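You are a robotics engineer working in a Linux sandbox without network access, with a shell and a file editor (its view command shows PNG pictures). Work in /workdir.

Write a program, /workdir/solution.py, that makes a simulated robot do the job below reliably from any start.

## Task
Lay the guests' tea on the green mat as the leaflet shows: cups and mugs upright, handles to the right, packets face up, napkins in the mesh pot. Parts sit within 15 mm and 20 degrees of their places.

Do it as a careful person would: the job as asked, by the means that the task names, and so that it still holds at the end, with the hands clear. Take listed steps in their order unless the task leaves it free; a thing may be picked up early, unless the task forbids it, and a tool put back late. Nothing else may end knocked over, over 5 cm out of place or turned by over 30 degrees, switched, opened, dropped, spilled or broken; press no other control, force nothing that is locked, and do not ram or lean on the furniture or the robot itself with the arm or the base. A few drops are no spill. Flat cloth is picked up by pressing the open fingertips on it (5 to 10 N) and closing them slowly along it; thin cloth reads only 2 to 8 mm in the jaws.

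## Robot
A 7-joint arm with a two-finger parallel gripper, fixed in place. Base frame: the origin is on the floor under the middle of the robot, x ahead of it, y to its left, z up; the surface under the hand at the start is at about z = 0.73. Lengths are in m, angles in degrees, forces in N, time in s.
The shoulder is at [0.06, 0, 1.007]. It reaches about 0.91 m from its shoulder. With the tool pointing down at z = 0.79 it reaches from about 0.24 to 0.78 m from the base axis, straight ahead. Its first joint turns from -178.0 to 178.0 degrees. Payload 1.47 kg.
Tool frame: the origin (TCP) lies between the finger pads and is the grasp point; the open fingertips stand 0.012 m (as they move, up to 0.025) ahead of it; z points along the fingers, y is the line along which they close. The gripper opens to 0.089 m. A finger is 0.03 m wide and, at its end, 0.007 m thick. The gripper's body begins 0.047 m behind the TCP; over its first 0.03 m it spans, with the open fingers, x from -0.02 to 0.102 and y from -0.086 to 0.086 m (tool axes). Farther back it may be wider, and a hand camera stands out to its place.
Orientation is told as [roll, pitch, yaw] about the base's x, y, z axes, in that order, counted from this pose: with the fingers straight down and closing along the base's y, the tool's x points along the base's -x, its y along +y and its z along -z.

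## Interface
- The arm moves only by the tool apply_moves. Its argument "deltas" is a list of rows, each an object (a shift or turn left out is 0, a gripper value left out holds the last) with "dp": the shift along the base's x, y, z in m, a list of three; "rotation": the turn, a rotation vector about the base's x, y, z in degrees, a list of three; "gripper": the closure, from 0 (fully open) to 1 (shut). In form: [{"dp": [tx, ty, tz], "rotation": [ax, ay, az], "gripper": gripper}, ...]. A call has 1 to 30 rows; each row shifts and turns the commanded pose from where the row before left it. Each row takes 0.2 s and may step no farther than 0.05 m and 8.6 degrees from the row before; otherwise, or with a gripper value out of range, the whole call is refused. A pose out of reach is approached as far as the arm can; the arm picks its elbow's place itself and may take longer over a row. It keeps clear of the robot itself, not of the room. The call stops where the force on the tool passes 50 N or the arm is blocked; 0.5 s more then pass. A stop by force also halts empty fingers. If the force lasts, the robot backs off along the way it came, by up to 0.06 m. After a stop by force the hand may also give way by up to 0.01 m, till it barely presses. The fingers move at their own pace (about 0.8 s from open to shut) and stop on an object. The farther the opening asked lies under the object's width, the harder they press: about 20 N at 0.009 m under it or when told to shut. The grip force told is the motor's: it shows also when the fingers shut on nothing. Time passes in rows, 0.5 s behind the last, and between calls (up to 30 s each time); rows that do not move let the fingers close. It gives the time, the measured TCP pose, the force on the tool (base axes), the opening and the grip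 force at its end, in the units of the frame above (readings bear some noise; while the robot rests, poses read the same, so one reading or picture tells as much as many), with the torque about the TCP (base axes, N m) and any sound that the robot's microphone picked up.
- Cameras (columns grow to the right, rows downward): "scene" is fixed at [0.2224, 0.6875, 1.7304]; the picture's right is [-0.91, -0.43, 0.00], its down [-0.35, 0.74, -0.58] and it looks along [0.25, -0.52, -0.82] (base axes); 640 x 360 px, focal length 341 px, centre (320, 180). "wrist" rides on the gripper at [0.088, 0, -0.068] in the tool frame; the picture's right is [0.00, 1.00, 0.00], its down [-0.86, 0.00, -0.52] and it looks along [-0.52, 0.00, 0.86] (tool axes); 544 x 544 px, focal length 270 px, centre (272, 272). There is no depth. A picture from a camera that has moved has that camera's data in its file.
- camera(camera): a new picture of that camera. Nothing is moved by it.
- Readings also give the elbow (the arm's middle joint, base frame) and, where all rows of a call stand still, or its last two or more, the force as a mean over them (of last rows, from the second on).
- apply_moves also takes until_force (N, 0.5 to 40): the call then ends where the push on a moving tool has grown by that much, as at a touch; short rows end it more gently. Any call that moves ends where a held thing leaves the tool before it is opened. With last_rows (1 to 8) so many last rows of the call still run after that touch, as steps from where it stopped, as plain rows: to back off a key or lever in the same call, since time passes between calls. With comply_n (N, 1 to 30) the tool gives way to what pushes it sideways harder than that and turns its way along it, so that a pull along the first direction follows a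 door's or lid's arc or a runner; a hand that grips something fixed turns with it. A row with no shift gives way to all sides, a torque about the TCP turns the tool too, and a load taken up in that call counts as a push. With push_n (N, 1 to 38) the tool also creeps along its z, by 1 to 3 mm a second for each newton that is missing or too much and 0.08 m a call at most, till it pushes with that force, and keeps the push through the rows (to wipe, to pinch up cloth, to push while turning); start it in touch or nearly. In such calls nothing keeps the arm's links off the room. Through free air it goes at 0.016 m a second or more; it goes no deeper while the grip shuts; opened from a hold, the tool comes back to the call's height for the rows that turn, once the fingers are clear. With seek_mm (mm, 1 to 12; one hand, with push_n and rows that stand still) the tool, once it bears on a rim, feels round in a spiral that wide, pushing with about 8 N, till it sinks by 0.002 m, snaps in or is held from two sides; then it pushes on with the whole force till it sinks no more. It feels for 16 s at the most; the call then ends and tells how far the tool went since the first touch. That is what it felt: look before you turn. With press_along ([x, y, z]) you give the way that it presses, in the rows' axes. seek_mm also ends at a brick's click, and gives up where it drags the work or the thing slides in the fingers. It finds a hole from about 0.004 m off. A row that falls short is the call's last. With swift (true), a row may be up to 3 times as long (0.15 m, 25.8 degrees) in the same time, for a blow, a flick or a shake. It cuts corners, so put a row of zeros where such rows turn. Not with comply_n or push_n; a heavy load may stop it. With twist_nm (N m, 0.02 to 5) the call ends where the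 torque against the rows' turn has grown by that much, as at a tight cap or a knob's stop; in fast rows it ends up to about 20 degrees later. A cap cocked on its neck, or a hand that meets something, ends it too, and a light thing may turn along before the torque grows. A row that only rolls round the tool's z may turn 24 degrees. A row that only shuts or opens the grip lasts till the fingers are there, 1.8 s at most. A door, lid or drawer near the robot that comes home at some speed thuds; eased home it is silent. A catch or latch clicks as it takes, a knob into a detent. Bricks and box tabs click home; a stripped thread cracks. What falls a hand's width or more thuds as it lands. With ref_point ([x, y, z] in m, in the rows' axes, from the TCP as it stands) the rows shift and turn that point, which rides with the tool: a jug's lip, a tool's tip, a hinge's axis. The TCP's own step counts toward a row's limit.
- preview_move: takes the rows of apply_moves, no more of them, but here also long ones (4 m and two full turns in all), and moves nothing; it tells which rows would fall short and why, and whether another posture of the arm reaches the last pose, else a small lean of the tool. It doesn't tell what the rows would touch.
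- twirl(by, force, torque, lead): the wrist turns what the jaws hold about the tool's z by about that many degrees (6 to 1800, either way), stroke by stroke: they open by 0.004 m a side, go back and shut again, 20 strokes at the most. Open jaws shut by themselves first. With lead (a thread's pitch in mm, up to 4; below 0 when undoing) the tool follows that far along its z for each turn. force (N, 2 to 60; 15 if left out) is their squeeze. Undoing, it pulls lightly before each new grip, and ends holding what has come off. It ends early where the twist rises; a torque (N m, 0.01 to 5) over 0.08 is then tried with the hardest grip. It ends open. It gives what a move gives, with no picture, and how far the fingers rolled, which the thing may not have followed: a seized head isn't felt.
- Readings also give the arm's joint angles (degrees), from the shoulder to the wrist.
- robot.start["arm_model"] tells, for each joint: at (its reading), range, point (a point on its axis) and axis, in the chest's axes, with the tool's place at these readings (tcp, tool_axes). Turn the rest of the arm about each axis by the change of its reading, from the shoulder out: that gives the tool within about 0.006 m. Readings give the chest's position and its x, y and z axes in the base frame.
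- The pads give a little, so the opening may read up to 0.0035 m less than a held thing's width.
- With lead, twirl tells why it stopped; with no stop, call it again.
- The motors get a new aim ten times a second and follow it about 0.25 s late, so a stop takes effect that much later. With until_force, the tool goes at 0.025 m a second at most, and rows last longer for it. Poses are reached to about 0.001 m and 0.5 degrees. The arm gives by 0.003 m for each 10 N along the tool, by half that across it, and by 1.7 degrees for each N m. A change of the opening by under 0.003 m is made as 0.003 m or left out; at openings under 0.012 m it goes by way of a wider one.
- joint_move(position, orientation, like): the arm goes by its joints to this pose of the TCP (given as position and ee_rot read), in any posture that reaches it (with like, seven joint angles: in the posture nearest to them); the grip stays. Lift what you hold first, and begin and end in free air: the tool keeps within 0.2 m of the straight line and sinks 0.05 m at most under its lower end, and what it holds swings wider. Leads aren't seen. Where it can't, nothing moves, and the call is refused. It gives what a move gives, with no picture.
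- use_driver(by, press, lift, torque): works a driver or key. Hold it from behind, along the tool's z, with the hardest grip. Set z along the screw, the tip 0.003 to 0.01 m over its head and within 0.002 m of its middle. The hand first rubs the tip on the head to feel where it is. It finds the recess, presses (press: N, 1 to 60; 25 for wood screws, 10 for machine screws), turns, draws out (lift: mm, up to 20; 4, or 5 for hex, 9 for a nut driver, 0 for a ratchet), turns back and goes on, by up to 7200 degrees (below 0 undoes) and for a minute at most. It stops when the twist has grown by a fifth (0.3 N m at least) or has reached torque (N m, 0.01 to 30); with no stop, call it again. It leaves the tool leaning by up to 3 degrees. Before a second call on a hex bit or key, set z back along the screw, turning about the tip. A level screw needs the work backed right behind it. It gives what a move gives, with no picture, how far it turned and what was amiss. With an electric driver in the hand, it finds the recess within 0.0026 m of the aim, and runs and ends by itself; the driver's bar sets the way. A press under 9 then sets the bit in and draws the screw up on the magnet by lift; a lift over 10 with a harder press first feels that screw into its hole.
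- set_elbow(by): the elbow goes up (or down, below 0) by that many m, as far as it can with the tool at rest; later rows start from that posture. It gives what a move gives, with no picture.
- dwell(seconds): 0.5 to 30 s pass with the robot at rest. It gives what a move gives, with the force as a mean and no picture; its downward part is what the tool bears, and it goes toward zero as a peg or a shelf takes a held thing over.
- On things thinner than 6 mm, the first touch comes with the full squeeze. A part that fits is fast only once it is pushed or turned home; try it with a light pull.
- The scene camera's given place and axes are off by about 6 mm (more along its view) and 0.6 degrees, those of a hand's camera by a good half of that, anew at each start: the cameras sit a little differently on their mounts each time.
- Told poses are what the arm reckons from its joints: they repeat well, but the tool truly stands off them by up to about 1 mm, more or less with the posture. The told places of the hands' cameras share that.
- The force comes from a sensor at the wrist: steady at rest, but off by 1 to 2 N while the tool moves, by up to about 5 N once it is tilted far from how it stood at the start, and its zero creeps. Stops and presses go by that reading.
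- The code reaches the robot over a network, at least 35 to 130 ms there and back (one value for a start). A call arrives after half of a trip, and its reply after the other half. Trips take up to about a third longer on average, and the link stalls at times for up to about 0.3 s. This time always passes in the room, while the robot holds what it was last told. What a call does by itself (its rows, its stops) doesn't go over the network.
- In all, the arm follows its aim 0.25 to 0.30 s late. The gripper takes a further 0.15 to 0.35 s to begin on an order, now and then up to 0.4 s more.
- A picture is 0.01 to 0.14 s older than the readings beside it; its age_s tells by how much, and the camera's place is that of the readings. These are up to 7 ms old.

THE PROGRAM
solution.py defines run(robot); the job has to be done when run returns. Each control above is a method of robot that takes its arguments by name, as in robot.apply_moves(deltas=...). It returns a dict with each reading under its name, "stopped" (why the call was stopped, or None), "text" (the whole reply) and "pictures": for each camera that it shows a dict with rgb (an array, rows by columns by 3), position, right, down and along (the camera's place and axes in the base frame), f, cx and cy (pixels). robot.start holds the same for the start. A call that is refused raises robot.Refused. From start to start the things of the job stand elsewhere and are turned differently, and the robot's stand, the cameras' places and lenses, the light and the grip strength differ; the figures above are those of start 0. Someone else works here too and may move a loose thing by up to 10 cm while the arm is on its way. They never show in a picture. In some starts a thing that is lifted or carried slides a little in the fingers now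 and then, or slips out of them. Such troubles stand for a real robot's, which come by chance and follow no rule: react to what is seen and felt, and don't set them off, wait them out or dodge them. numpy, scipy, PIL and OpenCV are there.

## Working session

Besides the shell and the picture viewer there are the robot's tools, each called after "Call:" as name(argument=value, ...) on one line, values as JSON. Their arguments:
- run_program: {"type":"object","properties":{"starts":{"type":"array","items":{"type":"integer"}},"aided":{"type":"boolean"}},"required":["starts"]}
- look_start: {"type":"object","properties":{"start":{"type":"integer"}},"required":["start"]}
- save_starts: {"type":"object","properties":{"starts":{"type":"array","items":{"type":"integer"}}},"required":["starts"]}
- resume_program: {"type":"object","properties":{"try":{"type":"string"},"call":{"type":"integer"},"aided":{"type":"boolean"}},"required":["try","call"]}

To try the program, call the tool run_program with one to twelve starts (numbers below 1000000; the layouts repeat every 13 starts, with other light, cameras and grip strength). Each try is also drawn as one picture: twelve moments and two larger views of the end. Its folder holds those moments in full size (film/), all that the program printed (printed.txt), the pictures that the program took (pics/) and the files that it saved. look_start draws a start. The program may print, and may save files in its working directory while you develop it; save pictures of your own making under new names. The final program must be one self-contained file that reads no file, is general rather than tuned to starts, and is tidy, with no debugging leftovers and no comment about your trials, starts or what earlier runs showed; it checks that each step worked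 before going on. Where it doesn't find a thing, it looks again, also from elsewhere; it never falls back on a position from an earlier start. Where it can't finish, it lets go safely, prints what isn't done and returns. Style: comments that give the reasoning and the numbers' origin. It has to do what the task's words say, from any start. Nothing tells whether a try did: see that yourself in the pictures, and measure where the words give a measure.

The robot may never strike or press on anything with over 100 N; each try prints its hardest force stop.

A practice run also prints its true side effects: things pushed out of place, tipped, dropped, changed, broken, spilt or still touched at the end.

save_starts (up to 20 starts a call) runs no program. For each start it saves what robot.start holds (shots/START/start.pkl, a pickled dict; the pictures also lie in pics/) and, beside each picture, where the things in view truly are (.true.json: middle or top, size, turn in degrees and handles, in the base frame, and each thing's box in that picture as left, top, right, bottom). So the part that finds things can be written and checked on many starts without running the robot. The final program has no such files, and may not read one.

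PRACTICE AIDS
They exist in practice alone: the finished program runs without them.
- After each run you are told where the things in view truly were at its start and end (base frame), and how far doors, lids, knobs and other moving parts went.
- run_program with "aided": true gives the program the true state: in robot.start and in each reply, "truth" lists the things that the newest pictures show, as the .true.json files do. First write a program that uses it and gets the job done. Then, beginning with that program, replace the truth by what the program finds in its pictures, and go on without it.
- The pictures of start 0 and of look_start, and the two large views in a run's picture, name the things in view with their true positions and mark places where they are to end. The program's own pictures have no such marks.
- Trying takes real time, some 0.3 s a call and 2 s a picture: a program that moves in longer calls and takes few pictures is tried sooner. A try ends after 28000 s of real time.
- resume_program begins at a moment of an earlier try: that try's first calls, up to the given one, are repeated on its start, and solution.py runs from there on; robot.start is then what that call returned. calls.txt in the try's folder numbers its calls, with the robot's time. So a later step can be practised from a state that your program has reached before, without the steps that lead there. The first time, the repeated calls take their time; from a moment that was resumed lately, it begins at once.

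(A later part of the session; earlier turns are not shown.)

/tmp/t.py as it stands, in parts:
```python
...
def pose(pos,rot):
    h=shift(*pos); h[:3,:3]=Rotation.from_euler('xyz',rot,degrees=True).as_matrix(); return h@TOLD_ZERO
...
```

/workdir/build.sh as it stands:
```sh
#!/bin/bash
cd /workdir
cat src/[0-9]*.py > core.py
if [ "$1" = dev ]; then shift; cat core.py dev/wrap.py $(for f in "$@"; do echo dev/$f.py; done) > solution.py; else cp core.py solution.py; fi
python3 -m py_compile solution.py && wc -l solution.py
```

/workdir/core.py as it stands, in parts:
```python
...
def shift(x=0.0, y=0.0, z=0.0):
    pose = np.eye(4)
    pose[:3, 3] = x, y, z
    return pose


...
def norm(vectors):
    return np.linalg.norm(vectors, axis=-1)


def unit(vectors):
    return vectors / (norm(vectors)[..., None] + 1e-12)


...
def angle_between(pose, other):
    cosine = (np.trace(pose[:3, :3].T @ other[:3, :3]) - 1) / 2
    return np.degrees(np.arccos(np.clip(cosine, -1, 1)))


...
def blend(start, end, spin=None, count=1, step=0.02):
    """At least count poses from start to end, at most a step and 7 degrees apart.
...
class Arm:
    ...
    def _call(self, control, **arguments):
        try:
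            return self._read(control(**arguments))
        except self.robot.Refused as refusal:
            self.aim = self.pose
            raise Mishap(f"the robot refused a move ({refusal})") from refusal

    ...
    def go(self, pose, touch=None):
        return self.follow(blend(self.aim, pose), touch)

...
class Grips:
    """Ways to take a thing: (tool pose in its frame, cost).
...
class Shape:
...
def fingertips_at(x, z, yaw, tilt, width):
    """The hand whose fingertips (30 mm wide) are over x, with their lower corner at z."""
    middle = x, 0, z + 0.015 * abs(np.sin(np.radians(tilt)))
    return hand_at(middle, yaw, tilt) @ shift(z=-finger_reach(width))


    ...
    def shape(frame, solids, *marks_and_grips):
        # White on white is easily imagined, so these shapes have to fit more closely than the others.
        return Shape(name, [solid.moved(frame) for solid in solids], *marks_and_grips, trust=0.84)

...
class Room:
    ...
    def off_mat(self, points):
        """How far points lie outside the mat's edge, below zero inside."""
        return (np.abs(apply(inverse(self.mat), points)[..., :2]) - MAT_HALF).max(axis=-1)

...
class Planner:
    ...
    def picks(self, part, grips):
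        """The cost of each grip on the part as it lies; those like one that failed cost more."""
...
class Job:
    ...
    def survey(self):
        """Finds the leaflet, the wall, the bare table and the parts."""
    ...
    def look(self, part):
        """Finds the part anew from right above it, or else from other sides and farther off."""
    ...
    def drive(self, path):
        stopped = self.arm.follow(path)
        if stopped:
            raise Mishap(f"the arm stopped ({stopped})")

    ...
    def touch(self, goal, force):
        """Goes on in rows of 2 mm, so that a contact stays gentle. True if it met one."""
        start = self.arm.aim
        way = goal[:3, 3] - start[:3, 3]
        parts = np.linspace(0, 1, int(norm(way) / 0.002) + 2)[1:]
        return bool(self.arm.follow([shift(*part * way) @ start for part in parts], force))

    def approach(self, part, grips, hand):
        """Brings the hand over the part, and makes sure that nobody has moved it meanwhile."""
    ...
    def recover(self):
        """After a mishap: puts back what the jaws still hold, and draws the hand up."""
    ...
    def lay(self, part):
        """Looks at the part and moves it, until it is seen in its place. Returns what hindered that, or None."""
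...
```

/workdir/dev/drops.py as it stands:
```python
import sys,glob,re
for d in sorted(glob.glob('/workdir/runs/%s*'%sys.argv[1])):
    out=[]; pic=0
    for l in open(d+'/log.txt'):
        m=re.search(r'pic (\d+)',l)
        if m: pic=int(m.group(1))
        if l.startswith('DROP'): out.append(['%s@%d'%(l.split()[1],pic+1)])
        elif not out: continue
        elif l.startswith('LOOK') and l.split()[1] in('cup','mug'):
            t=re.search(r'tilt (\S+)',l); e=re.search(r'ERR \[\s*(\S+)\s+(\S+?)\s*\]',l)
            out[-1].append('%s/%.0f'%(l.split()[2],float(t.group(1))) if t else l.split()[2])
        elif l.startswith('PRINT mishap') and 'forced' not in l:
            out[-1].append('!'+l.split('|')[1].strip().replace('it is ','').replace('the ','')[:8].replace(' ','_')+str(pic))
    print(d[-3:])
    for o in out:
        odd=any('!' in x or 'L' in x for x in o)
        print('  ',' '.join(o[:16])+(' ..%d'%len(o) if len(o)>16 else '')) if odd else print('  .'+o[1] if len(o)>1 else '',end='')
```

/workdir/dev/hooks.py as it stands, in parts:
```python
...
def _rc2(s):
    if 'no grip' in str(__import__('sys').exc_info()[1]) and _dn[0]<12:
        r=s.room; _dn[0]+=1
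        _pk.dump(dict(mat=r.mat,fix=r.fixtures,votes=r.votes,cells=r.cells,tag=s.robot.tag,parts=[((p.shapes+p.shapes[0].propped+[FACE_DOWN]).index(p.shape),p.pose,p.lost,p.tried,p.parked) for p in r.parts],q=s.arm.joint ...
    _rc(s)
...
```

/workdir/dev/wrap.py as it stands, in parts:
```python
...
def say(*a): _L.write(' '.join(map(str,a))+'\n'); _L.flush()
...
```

```bash
cd /workdir; python3 dev/drops.py 048; echo; grep -v "  #" runs/048_start159/log.txt | sed -n 16,90p | cut -c1-150; grep -n -B6 -A3 "force" runs/048_start160/log.txt | grep -v forced | grep -B5 -A3 "stopped.*force" | cut -c1-220 | head -30
```

```text
159
   mug@23 2/90 2/90 2/90 !arm_stop34 2/90 2/90
160
   mug@25 3/115 !no_longe28 3/115 !fingers_29 2/94
  .2/82  .3/60  .2/84  .2/90   mug@50 2/90 0/0 0/0 !arm_stop57 0/0 1/180 !arm_stop69 1/180
   cup@72 3/59 !no_longe75 3/59 0/0
  .2/88   cup@83 3/59 !arm_stop86 2/88 2/88 0/0 0/0 1/180
  .1/156   cup@102 2/62 !fingers_105 1/62 !no_longe108 3/62 !no_longe111 3/62 !no_longe113 3/62 0/0
   cup@117 3/56 !no_longe119 3/56 0/0 0/0
161
  .2/96  .0/0  .2/90   mug@38 2/119 !jaws_did39 2/112 !jaws_did41 2/110 !jaws_did42 2/108 !jaws_did43 3/107 2/90 1/180
  .2/88   cup@68 !not_to_b73 !nowhere_84 !nowhere_95 !nowhere_106 !nowhere_117 1/180
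  .2/88  .2/88  .2/96   mug@142 2/85 !fingers_144 2/85 !fingers_146 2/85
   mug@148 2/90 2/91 0/0 0/0 !nowhere_164 !nowhere_175 !nowhere_186 !nowhere_197 !nowhere_209 !nowhere_220 !nowhere_231 !nowhere_242
162
  .2/90  .0/0  .3/47  .2/90  .2/90   mug@42 3/50 !no_longe45 3/50 0/0 0/0 1/180
  .2/88  .0/0   cup@68 0/0 !no_longe69 0/0
  .2/88  .2/88   cup@89 3/52 !no_longe91 3/52 0/0 0/0 0/0
167
   mug@20 2/103 !jaws_did22 2/103
  .2/91  .2/90   mug@39 !not_to_b43 !nowhere_54 !nowhere_65 !nowhere_76 !nowhere_87 !fingers_89 1/180
  .3/149  .2/88  .2/88   cup@115 !not_to_b119 !nowhere_130 !nowhere_141 !nowhere_152 !nowhere_163 !not_to_b175 !not_to_b181 !nowhere_192 !nowhere_203 !nowhere_214 !nowhere_225 !nowhere_236 !nowhere_247 !nowhere_258 !nowhere_269 ..24
170
  .2/80   mug@23 2/74 !no_longe25 2/74 !no_longe27 2/74
  .3/33  .2/90   mug@40 2/70 !no_longe41 2/70 !no_longe43 2/70
   mug@45 0/0 0/0 !jaws_did52 1/180
  .2/88  .2/88  .2/88  .2/88  .2/88  .0/0
  finds [(0.93, 0, '(0.071 0.130 0.000 -126)')]
NOT THERE pot
FACE False 0.4
LOOK spoon 0 (0.071 0.130 0.000 -126) ERR [-1.7 -1.2] dyaw 0 tilt 0 foot 0.734
FETCH spoon [ 0.004 -0.     0.025] yaw 180 lean 0
DELIVER (-0.017 0.019 0.000 -90)
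  finds [(0.95, 0, '(-0.018 0.019 0.000 -90)')]
FACE False 0.18
LOOK spoon 0 (-0.018 0.019 0.000 -90) ERR [-1.5 -1.8] dyaw 0 tilt 0 foot 0.734
  finds [(0.91, 0, '(0.078 -0.353 -0.004 2)')]
LOOK orange packet 0 (0.078 -0.353 -0.004 2) ERR [-0.9 -1.3] dyaw 1 tilt 0 foot 0.730
FETCH orange packet [0.    0.    0.024] yaw 0 lean 0
DELIVER (0.082 0.075 0.000 -0)
  finds [(0.86, 0, '(0.082 0.073 0.000 4)')]
LOOK orange packet 0 (0.082 0.073 0.000 4) ERR [-1.  -1.5] dyaw 4 tilt 0 foot 0.734
  finds [(0.93, 0, '(0.054 -0.436 -0.004 6)')]
LOOK purple packet 0 (0.054 -0.436 -0.004 6) ERR [-1.1  0.1] dyaw 0 tilt 0 foot 0.730
FETCH purple packet [0.    0.    0.024] yaw 0 lean 0
DELIVER (0.082 0.000 0.000 -0)
  finds [(0.92, 0, '(0.082 0.001 0.000 -1)')]
NOT THERE orange packet
  finds [(0.9, 0, '(0.081 0.075 0.000 0)')]
LOOK purple packet 0 (0.082 0.001 0.000 -1) ERR [-1.5  1.5] dyaw -1 tilt 0 foot 0.734
  finds [(0.95, 0, '(0.070 -0.274 -0.004 1)'), (0.63, 0, '(0.105 -0.276 -0.004 179)')]
NOT THERE napkins
LOOK blue packet 0 (0.070 -0.274 -0.004 1) ERR [-1.3  0.5] dyaw -0 tilt 0 foot 0.730
FETCH blue packet [0.    0.    0.024] yaw 0 lean 0
DELIVER (0.082 -0.075 0.000 -0)
  finds [(0.93, 0, '(0.082 -0.074 0.000 -1)'), (0.68, 0, '(0.082 -0.086 0.000 32)')]
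LOOK blue packet 0 (0.082 -0.074 0.000 -1) ERR [-1.5  0.5] dyaw -0 tilt 0 foot 0.734
  finds [(0.98, 1, '(0.022 0.332 -0.004 -179)')]
LOOK mug 1 (0.022 0.332 -0.004 -179) ERR [0.5 0.1] dyaw -1 tilt 180 foot 0.734
FETCH mug [0.    0.    0.049] yaw 0 lean 0
DROP mug (0.100 0.061 0.075 168)
PRINT mishap fetch mug | forced drop 35
  finds [(0.96, 2, '(0.156 0.030 -0.004 97)')]
NOT THERE orange packet
  finds [(0.87, 0, '(0.080 0.073 0.000 9)')]
  finds [(0.97, 2, '(0.154 0.031 -0.004 99)')]
NOT THERE purple packet
  finds [(0.64, 0, '(0.082 -0.002 0.000 -3)')]
LOOK mug 2 (0.154 0.031 -0.004 99) ERR [ 8.7 26.4] dyaw -89 tilt 90 foot 0.726
DRAW mug False
  finds [(0.96, 0, '(0.147 0.292 -0.004 -0)')]
NOT THERE mug
  finds [(0.86, 1, '(0.011 0.428 -0.004 -168)')]
LOOK pot 0 (0.147 0.292 -0.004 -0) ERR [-0.2 -1. ] dyaw 0 tilt 0 foot 0.730
FETCH pot [0.    0.    0.073] yaw 0 lean 0
DELIVER (-0.137 0.523 -0.004 -0)
  finds [(0.96, 0, '(-0.138 0.523 -0.004 -0)')]
NOT THERE mug
  finds []
LOOK pot 0 (-0.138 0.523 -0.004 -0) ERR [-2.4  0.3] dyaw 0 tilt 0 foot 0.730
  finds [(0.98, 2, '(0.153 0.032 0.000 99)'), (0.85, 2, '(0.140 0.031 0.000 94)')]
LOOK mug 2 (0.153 0.032 0.000 99) ERR [ 7.5 27.2] dyaw -89 tilt 90 foot 0.726
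DRAW mug False
  finds [(1.0, 0, '(-0.083 -0.253 -0.004 -0)')]
LOOK saucer 0 (-0.083 -0.253 -0.004 -0) ERR [-0.6  0.3] dyaw 0 tilt 0 foot 0.730
FETCH saucer [ 0.061 -0.016  0.03 ] yaw -105 lean 45
DELIVER (0.031 -0.413 -0.004 45)
  finds [(1.0, 0, '(0.032 -0.413 -0.004 -0)')]
LOOK saucer 0 (0.032 -0.413 -0.004 -0) ERR [-0.6  0.6] dyaw 0 tilt 0 foot 0.730
  finds [(0.99, 2, '(0.154 0.031 -0.004 99)')]
LOOK mug 2 (0.154 0.031 -0.004 99) ERR [ 8.4 26.5] dyaw -89 tilt 90 foot 0.726
DRAW mug False
  finds [(0.76, 0, '(0.084 -0.003 0.000 3)')]
LOOK purple packet 0 (0.084 -0.003 0.000 3) ERR [-2.  -1.5] dyaw 6 tilt 11 foot 0.725
FETCH purple packet [0.    0.    0.024] yaw 0 lean 0
DELIVER (-0.017 -0.293 -0.004 -0)
PRINT mishap fetch purple packet | the arm stopped (stopped in row 5: the held thing left the t
  finds [(0.93, 0, '(0.033 -0.192 0.000 9)')]
LOOK purple packet 0 (0.033 -0.192 0.000 9) ERR [-1.4  0.4] dyaw 0 tilt 0 foot 0.734
FETCH purple packet [0.    0.    0.024] yaw 0 lean 0
DELIVER (0.103 -0.269 -0.004 -0)
  finds [(0.93, 0, '(0.102 -0.268 -0.004 -1)')]
62-  #41 apply n1 g t93 p[0.439, 0.1815, 0.8978] F[0.3, 0.6, 0.5] w0.0216/0 q[27, -12, -5, 146, 14, 33, -44]  
63-  #42 apply n7 t96 p[0.4579, 0.2106, 0.866] F[-0.1, 0.5, 0.3] w0.0216/0 q[27, 1, 0, 136, 7, 38, -15]  
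64-  #43 apply n6 t97 p[0.4701, 0.2327, 0.839] F[0.2, 0.1, 0.0] w0.0216/0 q[30, 11, 0, 127, 0, 42, 9]  
65-  #44 pic 10 fetch spoon
66-  #45 apply n4 u t100 p[0.4696, 0.2331, 0.7765] F[0.0, 0.5, 0.1] w0.0216/0 q[32, 19, -2, 128, 1, 33, 8]  
67:  #46 apply n12 u t103 p[0.4703, 0.2333, 0.7583] F[0.1, 0.5, 0.8] w0.0216/0 q[32, 21, -2, 128, 2, 30, 8] stopped in row 12: the force on the tool changed by as much as was asked; the commanded pose now lies on the r 
68-  #47 apply n1 t104 p[0.4703, 0.2333, 0.7583] F[0.4, 0.5, 0.5] w0.0216/0 q[32, 21, -2, 128, 2, 30, 8]  
69-  #48 apply n1 g t105 p[0.4702, 0.2333, 0.7585] F[0.2, 0.3, -0.2] w0.0067/28 q[32, 21, -2, 128, 2, 30, 8]  
70-DELIVER (0.199 -0.341 -0.004 -90)
--
92-  #66 apply n1 g t137 p[0.5064, -0.2104, 0.7545] F[0.3, 0.1, 0.3] w0.0580/28 q[-10, 26, -15, 123, 12, 33, -32]  
93-DELIVER (0.082 0.075 0.000 -0)
94-  #67 apply n12 t140 p[0.5239, -0.0219, 0.7802] F[0.4, 0.4, -0.7] w0.0580/28 q[7, 17, -10, 130, 5, 33, -5]  
95-  #68 apply n12 t144 p[0.5089, 0.2098, 0.779] F[0.5, 0.4, -0.5] w0.0580/28 q[30, 22, -5, 122, 3, 36, 23]  
96-  #69 apply n1 u t145 p[0.5087, 0.2101, 0.7698] F[0.3, 0.3, -0.5] w0.0580/28 q[30, 23, -4, 123, 3, 34, 23]  
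97:  #70 apply n12 u t147 p[0.5089, 0.2099, 0.7583] F[0.5, 0.4, 0.0] w0.0580/28 q[29, 25, -4, 123, 3, 33, 23] stopped in row 8: the force on the tool changed by as much as was asked; the commanded pose now lies on the ro
98-  #71 apply n1 g t148 p[0.5089, 0.21, 0.7583] F[0.5, 0.2, 0.0] w0.0627/0 q[29, 25, -4, 123, 3, 33, 23]  
99-  #72 apply n4 t150 p[0.5093, 0.2095, 0.8181] F[0.4, 0.5, 0.1] w0.0627/0 q[30, 17, -5, 122, 2, 41, 24]  
100-  #73 apply n1 g t151 p[0.5094, 0.2096, 0.8182] F[0.4, 0.3, 0.0] w0.0888/0 q[30, 17, -5, 122, 2, 41, 24]  
--
115-  #80 set_e n0 t165 p[0.4982, 0.0732, 0.8682] F[0.5, 0.2, 0.1] w0.0216/0 q[29, -2, -19, 139, -7, 35, -5]  
116-  #81 apply n8 t167 p[0.5247, 0.0786, 0.8384] F[0.3, 0.3, -0.2] w0.0216/0 q[26, 11, -16, 126, 5, 43, -37]  
117-  #82 set_e n0 t168 p[0.5245, 0.0785, 0.8385] F[0.4, 0.3, -0.1] w0.0216/0 q[26, 11, -16, 126, 5, 43, -37]  
118-  #83 pic 15 fetch spoon
119-  #84 apply n4 u t171 p[0.5249, 0.0787, 0.7769] F[0.6, 0.4, 0.2] w0.0216/0 q[27, 20, -17, 128, 11, 34, -41]  
120:  #85 apply n12 u t174 p[0.5249, 0.0786, 0.7585] F[0.6, 0.3, 0.4] w0.0213/0 q[26, 22, -16, 128, 12, 31, -42] stopped in row 11: the force on the tool changed by as much as was asked; the commanded pose now lies on th
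121-  #86 apply n1 t175 p[0.5249, 0.0786, 0.7585] F[0.8, 0.2, 0.2] w0.0216/0 q[26, 22, -16, 128, 12, 31, -42]  
122-  #87 set_e n0 t176 p[0.525, 0.0787, 0.7585] F[0.6, 0.2, 0.2] w0.0213/0 q[26, 22, -16, 128, 12, 31, -42]  
123-  #88 apply n1 g t177 p[0.5249, 0.0787, 0.7585] F[0.5, 0.5, 0.2] w0.0067/28 q[26, 22, -16, 128, 12, 31, -42]  
--
```

```bash
cd /workdir; sed -i 's/fix=r.fixtures,/fix=[(f.pose,f.half) for f in r.fixtures],/' dev/hooks.py; grep -n "stopped" runs/048_start160/log.txt | grep -v "as much as\|held thing" | cut -c1-250; grep -v "  #" runs/048_start159/log.txt | sed -n 91,120p | cut -c1-150; python3 dev/v.py 5 159:23 161:68 161:69 161:38 161:148 167:39 167:115 167:116 160:102 160:108
```

```text
1393:  #1049 apply n30 u t1990 p[0.483, 0.2043, 0.781] F[1.5, 0.4, -0.4] w0.0031/1 q[8, 20, 11, 126, 26, 39, -81] stopped in row 11: the force on the tool passed its limit at 50 N (the readings are from after the stop); the  
LOOK purple packet 0 (0.102 -0.268 -0.004 -1) ERR [-0.3  1.3] dyaw -0 tilt 0 foot 0.730
  finds [(0.9, 2, '(0.162 0.034 -0.004 87)')]
LOOK mug 2 (0.162 0.034 -0.004 87) ERR [ 8.1 25.1] dyaw -93 tilt 90 foot 0.721
DRAW mug False
  finds [(0.87, 0, '(0.080 0.072 0.000 9)')]
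LOOK orange packet 0 (0.080 0.072 0.000 9) ERR [-1.  -0.3] dyaw 1 tilt 0 foot 0.734
FETCH orange packet [0.    0.    0.024] yaw 0 lean 0
DELIVER (-0.065 -0.293 -0.004 -0)
  finds [(0.9, 0, '(-0.064 -0.292 -0.004 0)')]
LOOK orange packet 0 (-0.064 -0.292 -0.004 0) ERR [-1.2  0.6] dyaw 0 tilt 0 foot 0.730
  finds [(0.91, 2, '(0.162 0.035 -0.004 85)')]
LOOK mug 2 (0.162 0.035 -0.004 85) ERR [ 7.8 26.6] dyaw -95 tilt 90 foot 0.721
DRAW mug False
Traceback (most recent call last):
  File "solution.py", line 2041, in lay
    raise Mishap("no grip on it can be reached")
<run_path>.Mishap: no grip on it can be reached

During handling of the above exception, another exception occurred:

Traceback (most recent call last):
  File "solution.py", line 2153, in run
    try: _run(R)
         ~~~~^^^
  File "solution.py", line 2073, in run
    failures = Job(robot).work()
  File "solution.py", line 2060, in work
    failures[part] = f"the {part.base.name} for it is not in place" if on_nothing else self.lay(part)
                                                                                       ~~~~~~~~^^^^^^
  File "solution.py", line 2197, in <lambda>
```

View /workdir/view/s.png

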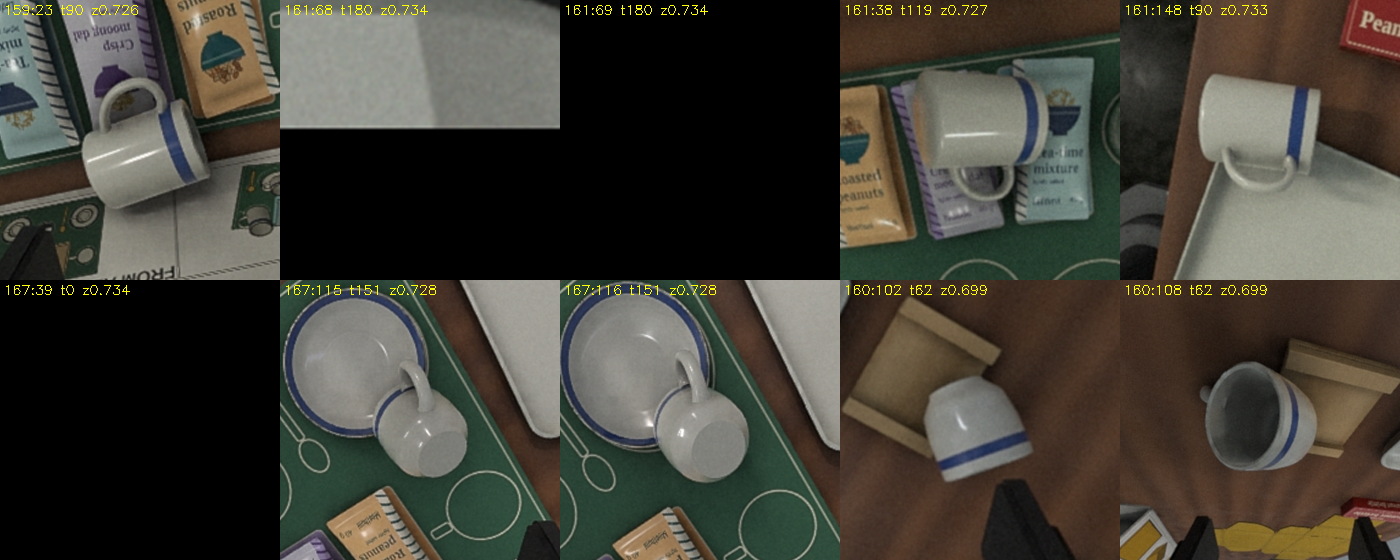

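```bash
cd /workdir; sed -n 1372,1402p runs/048_start160/log.txt | cut -c1-330; grep -h -B3 -A2 "n30 u" runs/04[1-8]*/log.txt | grep -A0 "n30 u" | cut -c1-200; grep -h "apply n30 t" runs/0[2-4]*/log.txt | cut -c1-170 | head -50
```

```text
  #1038 set_e n0 t1967 p[0.3612, 0.2295, 0.8851] F[1.1, 0.8, -0.5] w0.0888/0 q[9, -14, 27, 146, 14, 45, -64]  
  #1039 apply n7 t1969 p[0.3525, 0.2076, 0.9269] F[1.0, 0.6, -0.6] w0.0888/0 q[12, -25, 15, 149, 27, 51, -80]  
  #1040 set_e n0 t1970 p[0.3526, 0.2077, 0.9269] F[0.9, 0.6, -0.8] w0.0888/0 q[12, -25, 15, 149, 27, 51, -80]  
  #1041 pic 124 look cup
  finds [(1.01, 0, '(-0.074 0.139 0.005 -86)')]
NOT THERE mug
  finds [(1.0, 0, '(0.086 0.167 0.000 -94)')]
LOOK cup 0 (-0.074 0.139 0.005 -86) ERR [ 0.6 -0.9] dyaw 1 tilt 0 foot 0.738
  #1042 apply n11 t1974 p[0.5071, 0.1421, 0.905] F[1.0, 0.4, -0.3] w0.0888/0 q[5, 2, 7, 126, 20, 50, -92]  
  #1043 pic 125 look orange packet
  finds [(0.88, 0, '(0.080 0.073 0.000 18)')]
NOT THERE purple packet
  finds [(0.9, 0, '(0.083 -0.002 0.000 3)')]
NOT THERE cup
  finds [(1.01, 0, '(-0.074 0.139 0.005 -89)')]
LOOK orange packet 0 (0.080 0.073 0.000 18) ERR [-0.5 -1.5] dyaw 1 tilt 0 foot 0.734
  #1044 apply n1 g t1980 p[0.5068, 0.1423, 0.905] F[1.2, 0.7, -0.2] w0.0000/22 q[5, 2, 7, 127, 20, 50, -92]  
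  #1045 apply n8 t1982 p[0.5086, 0.2128, 0.8631] F[1.3, 0.1, -0.3] w0.0000/23 q[9, 14, 9, 118, 22, 52, -75]  
  #1046 pic 126 look orange packet
  #1047 apply n4 u t1985 p[0.5081, 0.2124, 0.7975] F[1.1, 0.4, -0.4] w0.0000/22 q[9, 22, 10, 120, 24, 43, -79]  
  #1048 apply n12 u t1988 p[0.5082, 0.2126, 0.7823] F[1.0, 0.4, 0.1] w0.0000/23 q[9, 24, 10, 120, 24, 41, -79] stopped in row 10: the force on the tool changed by as much as was asked; the commanded pose now lies on the r 
  #1049 apply n30 u t1990 p[0.483, 0.2043, 0.781] F[1.5, 0.4, -0.4] w0.0031/1 q[8, 20, 11, 126, 26, 39, -81] stopped in row 11: the force on the tool passed its limit at 50 N (the readings are from after the stop); the  
  #1050 apply n2 t1992 p[0.4826, 0.204, 0.8003] F[1.1, 0.5, -0.8] w0.0000/0 q[8, 17, 11, 126, 26, 42, -80]  
  #1051 apply n3 t1993 p[0.4832, 0.2044, 0.8504] F[1.1, 0.3, -0.7] w0.0000/0 q[8, 11, 11, 125, 24, 49, -77]  
DRAW orange packet True
  #1052 apply n1 g t1994 p[0.4832, 0.2046, 0.8503] F[1.3, 0.4, -0.7] w0.0888/0 q[8, 11, 11, 125, 24, 49, -77]  
  #1053 apply n7 t1997 p[0.4687, 0.1349, 0.9056] F[1.3, 0.4, -0.5] w0.0888/0 q[5, -7, 8, 137, 22, 45, -82]  
  #1054 pic 127 look orange packet
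  finds [(0.89, 0, '(0.083 0.073 0.000 19)')]
LOOK orange packet 0 (0.083 0.073 0.000 19) ERR [ 0.4 -1.7] dyaw 1 tilt 0 foot 0.734
  #1055 apply n1 g t2001 p[0.4687, 0.1348, 0.9056] F[1.4, 0.3, -0.4] w0.0000/15 q[5, -7, 8, 137, 22, 45, -82]  
  #60 apply n30 u t298 p[0.474, -0.4065, 0.7798] F[0.5, 0.5, 3.6] w0.0000/22 q[-21, 32, -21, 113, -13, 27, 72]  
--
  #1049 apply n30 u t1990 p[0.483, 0.2043, 0.781] F[1.5, 0.4, -0.4] w0.0031/1 q[8, 20, 11, 126, 26, 39, -81] stopped in row 11: the force on the tool passed its limit at 50 N (the readings are from af
--
  #1060 apply n30 u t2017 p[0.3787, 0.1754, 0.7614] F[3.4, 1.2, 3.1] w0.0000/14 q[5, 7, 18, 150, 42, 28, -87]  
--
  #1075 apply n30 u t2050 p[0.3788, 0.1769, 0.7611] F[3.7, 2.1, 4.6] w0.0000/23 q[-1, 8, 23, 148, 35, 30, -90]  
--
  #430 apply n30 u t843 p[0.5496, -0.0535, 0.7766] F[-0.5, -1.0, 1.0] w0.0000/18 q[-4, 21, 3, 127, -39, 33, 71]  
--
  #443 apply n30 u t871 p[0.5494, -0.0534, 0.7765] F[-0.5, -1.3, 1.0] w0.0000/21 q[-6, 20, 4, 127, -41, 32, 71]  
--
  #456 apply n30 u t899 p[0.5476, -0.0527, 0.7767] F[-0.3, -1.0, 1.2] w0.0000/20 q[-7, 20, 5, 128, -42, 32, 71]  
  #84 apply n30 t178 p[0.3594, 0.0467, 0.7598] F[2.2, 1.0, 3.4] w0.0000/16 q[18, 6, -3, 148, -15, 43, 90]  
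  #510 apply n30 t1004 p[0.705, 0.3566, 0.7567] F[2.3, -1.6, 5.0] w0.0000/20 q[57, 62, -32, 79, -38, 25, 98]  
  #529 apply n30 t1043 p[0.7205, 0.3286, 0.7567] F[3.2, -1.0, 4.7] w0.0000/23 q[51, 60, -27, 80, -48, 23, 67]  
  #649 apply n30 t1278 p[0.6305, -0.2363, 0.7577] F[3.0, -0.6, 4.0] w0.0000/23 q[-37, 39, 13, 105, 18, 26, -67]  
  #544 apply n30 t1038 p[0.5644, 0.4965, 0.765] F[2.3, 0.1, 4.0] w0.0000/22 q[52, 51, -7, 82, -13, 32, 49]  
  #563 apply n30 t1066 p[0.288, 0.745, 0.7617] F[4.1, -1.1, 4.2] w0.0000/22 q[69, 68, 11, 51, -23, 44, -39]  
  #75 apply n30 t165 p[0.4763, -0.0419, 0.762] F[1.2, -1.9, 4.0] w0.0000/20 q[4, 14, -5, 140, -42, 28, 116]  
  #88 apply n30 t190 p[0.5766, -0.1427, 0.7819] F[-0.3, 0.5, 0.1] w0.0000/21 q[-2, 25, -10, 121, -30, 28, 88] stopped in row 4: the force on the tool passed its limit at 
  #99 apply n30 t216 p[0.4788, -0.0445, 0.7618] F[1.3, -1.4, 3.6] w0.0000/20 q[13, 14, -14, 141, -40, 25, 111]  
  #73 apply n30 t157 p[0.3934, -0.1141, 0.7618] F[2.3, -1.1, 3.9] w0.0000/22 q[7, 5, -20, 152, -44, 27, 88]  
  #88 apply n30 t187 p[0.5081, -0.1544, 0.7836] F[-0.4, -0.8, 2.2] w0.0000/0 q[4, 20, -17, 126, -24, 38, 77] stopped in row 9: the force on the tool passed its limit at 5
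  #104 apply n30 t224 p[0.3948, -0.1172, 0.7616] F[3.1, -2.2, 5.6] w0.0000/19 q[5, 6, -18, 152, -44, 26, 87]  
  #115 apply n30 t241 p[0.4518, 0.0401, 0.7618] F[0.7, -1.7, 4.5] w0.0000/20 q[21, 12, -9, 143, -39, 30, 88]  
  #132 apply n30 t277 p[0.4069, -0.0154, 0.7615] F[2.0, -0.8, 4.0] w0.0000/18 q[25, 4, -22, 154, -47, 25, 87]  
  #148 apply n30 t313 p[0.4084, -0.016, 0.7617] F[1.4, -1.2, 3.7] w0.0000/18 q[32, 5, -30, 154, -46, 24, 86]  
  #623 apply n30 t1183 p[0.7036, 0.3576, 0.7576] F[2.3, -0.1, 4.4] w0.0000/22 q[56, 61, -29, 79, -42, 26, 100]  
  #640 apply n30 t1218 p[0.6773, 0.329, 0.7576] F[1.3, 0.0, 3.6] w0.0000/22 q[59, 56, -32, 88, -45, 26, 106]  
  #658 apply n30 t1254 p[0.7197, 0.3248, 0.7574] F[2.5, 0.6, 5.2] w0.0000/22 q[54, 62, -30, 78, -40, 27, 100]  
  #802 apply n30 t1527 p[0.6313, -0.2375, 0.7587] F[2.4, 0.4, 4.9] w0.0000/23 q[-24, 38, 0, 104, 33, 27, -74]  
  #751 apply n30 t1407 p[0.612, 0.4602, 0.7648] F[-0.6, 0.3, 3.9] w0.0000/22 q[52, 58, -14, 69, -8, 44, 65]  
  #635 apply n30 t1225 p[0.2993, 0.7409, 0.7625] F[0.6, -1.3, 3.1] w0.0000/19 q[73, 66, -1, 54, -5, 40, 49]  
  #516 apply n30 t1022 p[0.7497, 0.4181, 0.7574] F[1.3, -2.2, 4.1] w0.0000/22 q[48, 74, -24, 53, -34, 30, 49]  
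  #534 apply n30 t1058 p[0.7673, 0.3968, 0.7583] F[2.1, -2.9, 5.7] w0.0000/22 q[44, 73, -22, 54, -18, 27, 61]  
  #549 apply n30 t1094 p[0.7583, 0.4013, 0.7588] F[-0.1, -0.3, 0.0] w0.0000/22 q[46, 72, -23, 55, -16, 28, 63]  
  #662 apply n30 t1322 p[0.6329, -0.237, 0.7582] F[2.4, 0.2, 4.5] w0.0000/22 q[-24, 38, -2, 103, 35, 29, -78]  
  #571 apply n30 t1078 p[0.5636, 0.4945, 0.7644] F[1.9, -0.7, 4.1] w0.0000/22 q[50, 55, -1, 71, -24, 47, 79]  
  #596 apply n30 t1114 p[0.2873, 0.7448, 0.7619] F[1.6, -0.8, 4.5] w0.0000/23 q[72, 68, 5, 52, -16, 43, -41]  
  #812 apply n30 t1550 p[0.712, 0.3156, 0.7623] F[1.7, 0.0, 2.6] w0.0000/21 q[28, 57, 1, 70, -24, 42, -6]  
  #719 apply n30 t1358 p[0.3957, 0.0557, 0.7618] F[0.1, -1.4, 4.9] w0.0000/21 q[-2, 5, 18, 153, -45, 31, 95]  
  #624 apply n30 t1171 p[0.5338, 0.4958, 0.7624] F[0.2, -1.1, 2.1] w0.0000/22 q[56, 50, -8, 82, -18, 39, 70]  
  #562 apply n30 t1178 p[0.7029, 0.3614, 0.7571] F[1.4, -0.5, 4.0] w0.0000/19 q[52, 59, -24, 80, -53, 23, 68]  
  #582 apply n30 t1224 p[0.7049, 0.3621, 0.757] F[1.4, -0.4, 4.8] w0.0000/18 q[57, 61, -32, 81, -42, 19, 63]  
  #599 apply n30 t1268 p[0.7164, 0.329, 0.7568] F[2.2, -0.2, 4.4] w0.0000/18 q[55, 61, -32, 81, -41, 22, 64]  
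  #615 apply n30 t1313 p[0.6491, 0.3377, 0.7546] F[1.8, 0.2, 4.6] w0.0000/18 q[50, 50, -17, 91, -49, 30, 34]  
  #737 apply n30 t1567 p[0.6319, -0.2367, 0.7579] F[3.3, -0.2, 4.9] w0.0000/19 q[-30, 38, 6, 104, 28, 27, -75]  
```

```bash
cd /workdir; sed -n 1403,1445p runs/048_start160/log.txt | grep -v "set_e\|finds" | cut -c1-170; for f in $(grep -l "n30.*passed its limit" runs/0[2-4]*/log.txt); do echo $f; grep -B6 -A3 "n30.*passed its limit" $f | cut -c1-170; done | grep -v set_e | head -40; grep "n30 u" runs/04[1-8]*/log.txt | cut -c1-40
```

```text
  #1056 apply n9 t2004 p[0.5136, 0.212, 0.863] F[1.6, 0.3, -0.5] w0.0000/15 q[8, 14, 10, 119, 24, 49, -70]  
  #1057 pic 128 look orange packet
  #1058 apply n4 u t2007 p[0.5135, 0.2116, 0.7982] F[1.6, 0.6, -0.4] w0.0000/15 q[8, 21, 11, 121, 26, 40, -74]  
  #1059 apply n12 u t2010 p[0.5131, 0.2119, 0.7826] F[1.1, 0.3, 0.2] w0.0000/15 q[8, 23, 11, 121, 26, 38, -74] stopped in row 10: the force on the tool changed by as much
  #1060 apply n30 u t2017 p[0.3787, 0.1754, 0.7614] F[3.4, 1.2, 3.1] w0.0000/14 q[5, 7, 18, 150, 42, 28, -87]  
  #1061 apply n2 t2018 p[0.3772, 0.1754, 0.7799] F[1.4, 0.4, -0.6] w0.0000/15 q[5, 3, 17, 150, 40, 31, -85]  
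  #1062 apply n3 t2019 p[0.3778, 0.1755, 0.8304] F[1.2, 0.6, -0.5] w0.0000/14 q[4, -6, 16, 150, 35, 40, -79]  
DRAW orange packet True
  #1064 apply n1 g t2022 p[0.3778, 0.1755, 0.83] F[1.3, 0.7, -0.6] w0.0888/0 q[4, -6, 16, 150, 35, 41, -79]  
  #1065 apply n11 t2025 p[0.355, 0.1083, 0.9053] F[1.3, 0.5, -0.5] w0.0888/0 q[1, -34, 12, 160, 28, 49, -78]  
  #1066 pic 129 look orange packet
  #1067 apply n11 t2028 p[0.4923, 0.1469, 0.905] F[1.0, 0.7, -0.3] w0.0888/0 q[0, -3, 14, 134, 21, 42, -73]  
  #1068 pic 130 look orange packet
LOOK orange packet 0 (0.083 0.073 0.000 19) ERR [-0.2 -1.1] dyaw 1 tilt 0 foot 0.734
  #1069 apply n1 g t2033 p[0.4921, 0.1468, 0.905] F[1.1, 0.8, -0.3] w0.0000/23 q[0, -3, 14, 134, 21, 42, -73]  
  #1070 apply n10 t2036 p[0.5124, 0.2131, 0.863] F[1.4, 0.6, -0.2] w0.0000/22 q[3, 15, 16, 117, 20, 52, -74]  
  #1072 pic 131 look orange packet
  #1073 apply n4 u t2040 p[0.5124, 0.2132, 0.7977] F[1.4, 0.5, -0.2] w0.0000/22 q[4, 23, 16, 120, 20, 42, -76]  
  #1074 apply n12 u t2043 p[0.5126, 0.2131, 0.7824] F[1.6, 0.7, 0.5] w0.0000/23 q[4, 25, 16, 120, 20, 40, -77] stopped in row 10: the force on the tool changed by as much
  #1075 apply n30 u t2050 p[0.3788, 0.1769, 0.7611] F[3.7, 2.1, 4.6] w0.0000/23 q[-1, 8, 23, 148, 35, 30, -90]  
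  #1076 apply n2 t2051 p[0.3768, 0.1765, 0.7792] F[1.2, 0.4, -0.3] w0.0000/23 q[-1, 5, 23, 149, 35, 33, -89]  
  #1077 apply n3 t2052 p[0.3772, 0.1766, 0.829] F[1.1, 0.6, -0.4] w0.0000/22 q[-2, -5, 22, 148, 33, 43, -85]  
DRAW orange packet True
  #1079 apply n1 g t2054 p[0.3773, 0.1765, 0.8291] F[1.0, 0.7, -0.4] w0.0888/0 q[-2, -5, 22, 148, 33, 43, -85]  
  #1080 apply n10 t2057 p[0.3635, 0.1072, 0.9056] F[1.4, 0.8, -0.4] w0.0888/0 q[-4, -30, 15, 156, 29, 51, -88]  
  #1081 pic 132 look orange packet
NOT THERE mug
  #1082 apply n11 t2061 p[0.5009, 0.1446, 0.9054] F[1.1, 0.4, -0.2] w0.0888/0 q[-4, 0, 17, 130, 21, 46, -81]  
  #1084 pic 133 look orange packet
LOOK orange packet 0 (0.083 0.073 0.000 19) ERR [ 0.  -1.1] dyaw 1 tilt 0 foot 0.734
FETCH orange packet [ 0.03  -0.003  0.029] yaw 165 lean 30
  #1085 apply n1 g t2067 p[0.5007, 0.1444, 0.9054] F[1.1, 0.4, -0.3] w0.0888/0 q[-4, 0, 17, 130, 21, 46, -81]  
  #1086 apply n9 t2069 p[0.5249, 0.1823, 0.8848] F[0.9, 0.8, -0.3] w0.0888/0 q[-4, 16, 19, 112, 14, 59, -108]  
runs/021_start52/log.txt
LOOK orange packet 0 (0.096 -0.223 -0.004 -1) ERR [ 0.3 -0.1] dyaw 1 tilt 2 foot 0.732
  #83 apply n1 g t180 p[0.5667, -0.075, 0.9013] F[-0.3, 0.3, -0.3] w0.0000/22 q[1, 10, -4, 118, -19, 50, 88]  
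  #84 apply n7 t182 p[0.577, -0.1423, 0.8585] F[-0.4, 0.6, -0.4] w0.0000/22 q[-3, 15, -8, 120, -26, 38, 82]  
  #85 pic 16 look orange packet
  #86 apply n4 u t186 p[0.577, -0.1417, 0.7934] F[-0.4, 0.4, -0.4] w0.0000/22 q[-2, 23, -10, 121, -29, 29, 87]  
  #87 apply n12 u t188 p[0.5772, -0.1416, 0.7832] F[-0.4, 0.3, 0.1] w0.0000/21 q[-2, 25, -10, 121, -30, 28, 88] stopped in row 8: the force on the tool changed by as much
  #88 apply n30 t190 p[0.5766, -0.1427, 0.7819] F[-0.3, 0.5, 0.1] w0.0000/21 q[-2, 25, -10, 121, -30, 28, 88] stopped in row 4: the force on the tool passed its limit at 
  #89 apply n2 t191 p[0.5767, -0.1427, 0.8017] F[-0.2, 0.2, -0.4] w0.0000/21 q[-2, 22, -10, 122, -29, 30, 86]  
  #90 apply n3 t192 p[0.5766, -0.1426, 0.8516] F[-0.2, 0.1, -0.4] w0.0000/21 q[-2, 16, -9, 120, -26, 37, 82]  
DRAW orange packet True
runs/021_start53/log.txt
  #82 apply n1 g t175 p[0.5134, -0.0922, 0.9062] F[0.1, -0.2, 0.1] w0.0000/22 q[8, 0, -14, 129, -21, 49, 88]  
  #83 apply n9 t177 p[0.5259, -0.1617, 0.8635] F[0.1, -0.3, 0.0] w0.0000/23 q[4, 13, -16, 120, -22, 50, 72]  
  #85 pic 15 look orange packet
  #86 apply n4 u t182 p[0.5258, -0.1614, 0.7987] F[0.1, -0.2, 0.1] w0.0000/22 q[3, 21, -16, 122, -22, 40, 74]  
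  #87 apply n12 u t184 p[0.5261, -0.1613, 0.7831] F[0.0, 0.0, 0.5] w0.0000/23 q[3, 23, -16, 122, -22, 38, 75] stopped in row 11: the force on the tool changed by as much 
  #88 apply n30 t187 p[0.5081, -0.1544, 0.7836] F[-0.4, -0.8, 2.2] w0.0000/0 q[4, 20, -17, 126, -24, 38, 77] stopped in row 9: the force on the tool passed its limit at 5
  #89 apply n2 t188 p[0.5087, -0.1545, 0.8037] F[0.0, -0.1, -0.1] w0.0000/0 q[4, 18, -17, 126, -24, 40, 76]  
  #90 apply n3 t189 p[0.5087, -0.1536, 0.854] F[-0.1, -0.3, -0.1] w0.0000/0 q[5, 11, -17, 125, -23, 48, 74]  
runs/048_start160/log.txt
LOOK orange packet 0 (0.080 0.073 0.000 18) ERR [-0.5 -1.5] dyaw 1 tilt 0 foot 0.734
  #1044 apply n1 g t1980 p[0.5068, 0.1423, 0.905] F[1.2, 0.7, -0.2] w0.0000/22 q[5, 2, 7, 127, 20, 50, -92]  
  #1045 apply n8 t1982 p[0.5086, 0.2128, 0.8631] F[1.3, 0.1, -0.3] w0.0000/23 q[9, 14, 9, 118, 22, 52, -75]  
  #1046 pic 126 look orange packet
  #1047 apply n4 u t1985 p[0.5081, 0.2124, 0.7975] F[1.1, 0.4, -0.4] w0.0000/22 q[9, 22, 10, 120, 24, 43, -79]  
  #1048 apply n12 u t1988 p[0.5082, 0.2126, 0.7823] F[1.0, 0.4, 0.1] w0.0000/23 q[9, 24, 10, 120, 24, 41, -79] stopped in row 10: the force on the tool changed by as much
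  #1049 apply n30 u t1990 p[0.483, 0.2043, 0.781] F[1.5, 0.4, -0.4] w0.0031/1 q[8, 20, 11, 126, 26, 39, -81] stopped in row 11: the force on the tool passed its limit at 
  #1050 apply n2 t1992 p[0.4826, 0.204, 0.8003] F[1.1, 0.5, -0.8] w0.0000/0 q[8, 17, 11, 126, 26, 42, -80]  
  #1051 apply n3 t1993 p[0.4832, 0.2044, 0.8504] F[1.1, 0.3, -0.7] w0.0000/0 q[8, 11, 11, 125, 24, 49, -77]  
DRAW orange packet True
runs/046_start141/log.txt:  #60 apply n3
runs/048_start160/log.txt:  #1049 apply 
runs/048_start160/log.txt:  #1060 apply 
runs/048_start160/log.txt:  #1075 apply 
runs/048_start161/log.txt:  #430 apply n
runs/048_start161/log.txt:  #443 apply n
runs/048_start161/log.txt:  #456 apply n
```

```bash
cd /workdir; cat > dev/slide.py <<'EOF'
def _try(s,p,kind,way,rng):
    arm=s.arm
    s.look(p); before=p.pose.copy(); pr=p.shape.presses
    if kind in'AC':
        c=s.planner.picks(p,pr)+rng.random(len(pr.hands)); hand=pr.hands[c.argmin()]; g=pr
    else:
        w=.03 if kind in'BD' else 0
        g=Grips([(fingertips_at(0,.022,yaw,0,w),0) for yaw in(0,90,180,270)],w,0); c=s.planner.picks(p,g)+rng.random(4); hand=g.hands[c.argmin()]
    p.tried=[hand]*3; goal=p.pose@hand; s.approach(p,g,hand); p.tried=[]
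    r=None
    if not arm.go(shift(z=0.015)@goal,4) and s.touch(shift(z=-0.008)@goal,2.5):
        if kind in'ABE':
            rows=[{"dp":[0,0,0]}]*4+[{"dp":(way/26).tolist()}]*26
            r=arm._call(arm.robot.apply_moves,deltas=rows,push_n=4,press_along=[0,0,-1],until_force=16); F=s.robot.last['wrist_force']
            arm._call(arm.robot.apply_moves,deltas=[{"dp":[0,0,.01]}]*2); arm.aim=arm.pose
        else:
            arm.go(shift(z=-.001)@arm.aim); F0=s.robot.last['wrist_force']
            r=s.touch(shift(*way)@arm.aim,12) and s.robot.last['stopped']; F=F0+s.robot.last['wrist_force']
    s.drive(blend(arm.aim,shift(z=.05)@arm.aim)); s.look(p)
    say('SLIDE',kind,'mat' if s.room.off_mat(before[:3,3])<0 else 'table','lean %.0f'%np.degrees(np.arccos(-hand[2,2])),'moved %.2f'%((p.pose-before)[:3,3]@way/(way@way)),'turn %.0f'%angle_between(p.pose,before),F,(r or '')[:75])
def _work(s):
    s.survey(); rng=np.random.default_rng(__import__('os').getpid()); P=s.room.parts
    s.lay(P[0]); s.lay(P[2])
    for n in range(45):
        p=P[1] if n<35 else P[0]; kind='ABCDE'[n%5]
        if n in(0,35): home=p.pose[:3,3]+(0 if n==0 else -.04*s.room.mat[:3,0])
        d=(home-p.pose[:3,3])*(1,1,0); way=.035*unit(d) if norm(d)>.015 else .035*s.room.mat[:3,1]
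        try: _try(s,p,kind,way,rng)
        except Mishap as e: say('MISHAP',e); s.recover()
    return []
Job.work=_work
EOF
./build.sh dev hooks slide
```

```text
2196 solution.py
```

Call:
run_program(starts=[52,53], aided=true)

```text
start 52: the program ran to its end; ended at 1598 s after 761 calls; force stops 2, the hardest at 50 N; side effects: none; picture: runs/049_start52/film.png
truly, at the start (base frame, m): banded saucer middle [0.387, -0.179, 0.74], turned -131.0 degrees; banded cup middle [0.37, 0.491, 0.762], turned -168.0 degrees; banded mug middle [0.476, 0.503, 0.77], turned -168.0 degrees; brass spoon middle [0.465, 0.272, 0.737], turned 135.0 degrees; banded saucer middle [0.386, -0.351, 0.74], turned -64.0 degrees; banded cup middle [0.38, 0.399, 0.762], turned -177.0 degrees; banded mug middle [0.487, 0.411, 0.77], turned -177.0 degrees; brass spoon middle [0.66, 0.597, 0.733], turned 6.0 degrees; orange snack packet middle [0.544, -0.282, 0.741], turned -96.0 degrees; purple snack packet middle [0.594, -0.363, 0.741], turned 91.0 degrees; blue snack packet middle [0.558, -0.186, 0.741], turned -82.0 degrees; small mesh pot middle [0.747, 0.397, 0.774], turned 27.0 degrees; napkin bundle middle [0.753, -0.231, 0.739], turned 0.0 degrees; green tea mat middle [0.477, 0.085, 0.732], turned -90.0 degrees; cup tray middle [0.433, 0.452, 0.738], turned -84.0 degrees; tea setting leaflet middle [0.77, 0.083, 0.863], turned -95.0 degrees
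truly, at the end (base frame, m): banded saucer middle [0.387, -0.179, 0.74], turned -131.0 degrees; banded cup middle [0.37, 0.491, 0.762], turned -168.0 degrees; banded mug middle [0.476, 0.503, 0.77], turned -168.0 degrees; brass spoon middle [0.465, 0.272, 0.737], turned 135.0 degrees; banded saucer middle [0.386, -0.351, 0.74], turned -64.0 degrees; banded cup middle [0.38, 0.399, 0.762], turned -177.0 degrees; banded mug middle [0.487, 0.411, 0.77], turned -177.0 degrees; brass spoon middle [0.66, 0.597, 0.733], turned 6.0 degrees; orange snack packet middle [0.54, 0.164, 0.745], turned -88.0 degrees; purple snack packet middle [0.596, -0.328, 0.741], turned 91.0 degrees; blue snack packet middle [0.56, 0.009, 0.745], turned -89.0 degrees; small mesh pot middle [0.747, 0.397, 0.774], turned 27.0 degrees; napkin bundle middle [0.753, -0.231, 0.739], turned 0.0 degrees; green tea mat middle [0.477, 0.085, 0.732], turned -90.0 degrees; tea setting leaflet middle [0.77, 0.083, 0.863], turned -95.0 degrees; cup tray middle [0.433, 0.452, 0.738], turned -84.0 degrees

start 53: the program ran to its end; ended at 1661 s after 841 calls; force stops 0; side effects: none; picture: runs/049_start53/film.png
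truly, at the start (base frame, m): banded saucer middle [0.327, -0.25, 0.74], turned 180.0 degrees; banded cup middle [0.308, 0.443, 0.762], turned -172.0 degrees; banded mug middle [0.415, 0.446, 0.77], turned -172.0 degrees; brass spoon middle [0.784, 0.28, 0.733], turned 166.0 degrees; banded saucer middle [0.32, -0.4, 0.74], turned 152.0 degrees; banded cup middle [0.311, 0.351, 0.762], turned 179.0 degrees; banded mug middle [0.418, 0.354, 0.77], turned 179.0 degrees; brass spoon middle [0.39, 0.183, 0.737], turned 85.0 degrees; orange snack packet middle [0.492, -0.308, 0.741], turned -88.0 degrees; purple snack packet middle [0.491, -0.41, 0.741], turned -90.0 degrees; blue snack packet middle [0.504, -0.223, 0.741], turned -89.0 degrees; small mesh pot middle [0.579, 0.309, 0.774], turned 166.0 degrees; napkin bundle middle [0.628, -0.34, 0.739], turned -13.0 degrees; green tea mat middle [0.427, 0.035, 0.732], turned -90.0 degrees; cup tray middle [0.368, 0.399, 0.738], turned -88.0 degrees; spoon rest middle [0.561, 0.429, 0.735], turned -90.0 degrees
truly, at the end (base frame, m): banded saucer middle [0.327, -0.25, 0.74], turned 180.0 degrees; banded cup middle [0.308, 0.443, 0.762], turned -172.0 degrees; banded mug middle [0.415, 0.446, 0.77], turned -172.0 degrees; banded saucer middle [0.32, -0.4, 0.74], turned 152.0 degrees; banded cup middle [0.311, 0.351, 0.762], turned 179.0 degrees; banded mug middle [0.418, 0.354, 0.77], turned 179.0 degrees; brass spoon middle [0.39, 0.183, 0.737], turned 85.0 degrees; orange snack packet middle [0.472, 0.145, 0.745], turned -88.0 degrees; purple snack packet middle [0.491, -0.381, 0.741], turned -88.0 degrees; blue snack packet middle [0.509, -0.04, 0.745], turned -90.0 degrees; small mesh pot middle [0.579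, 0.309, 0.774], turned 166.0 degrees; napkin bundle middle [0.628, -0.34, 0.739], turned -13.0 degrees; green tea mat middle [0.427, 0.035, 0.732], turned -90.0 degrees; cup tray middle [0.368, 0.399, 0.738], turned -88.0 degrees; spoon rest middle [0.561, 0.429, 0.735], turned -90.0 degrees; tea setting leaflet middle [0.736, 0.016, 0.863], turned -98.0 degrees
```

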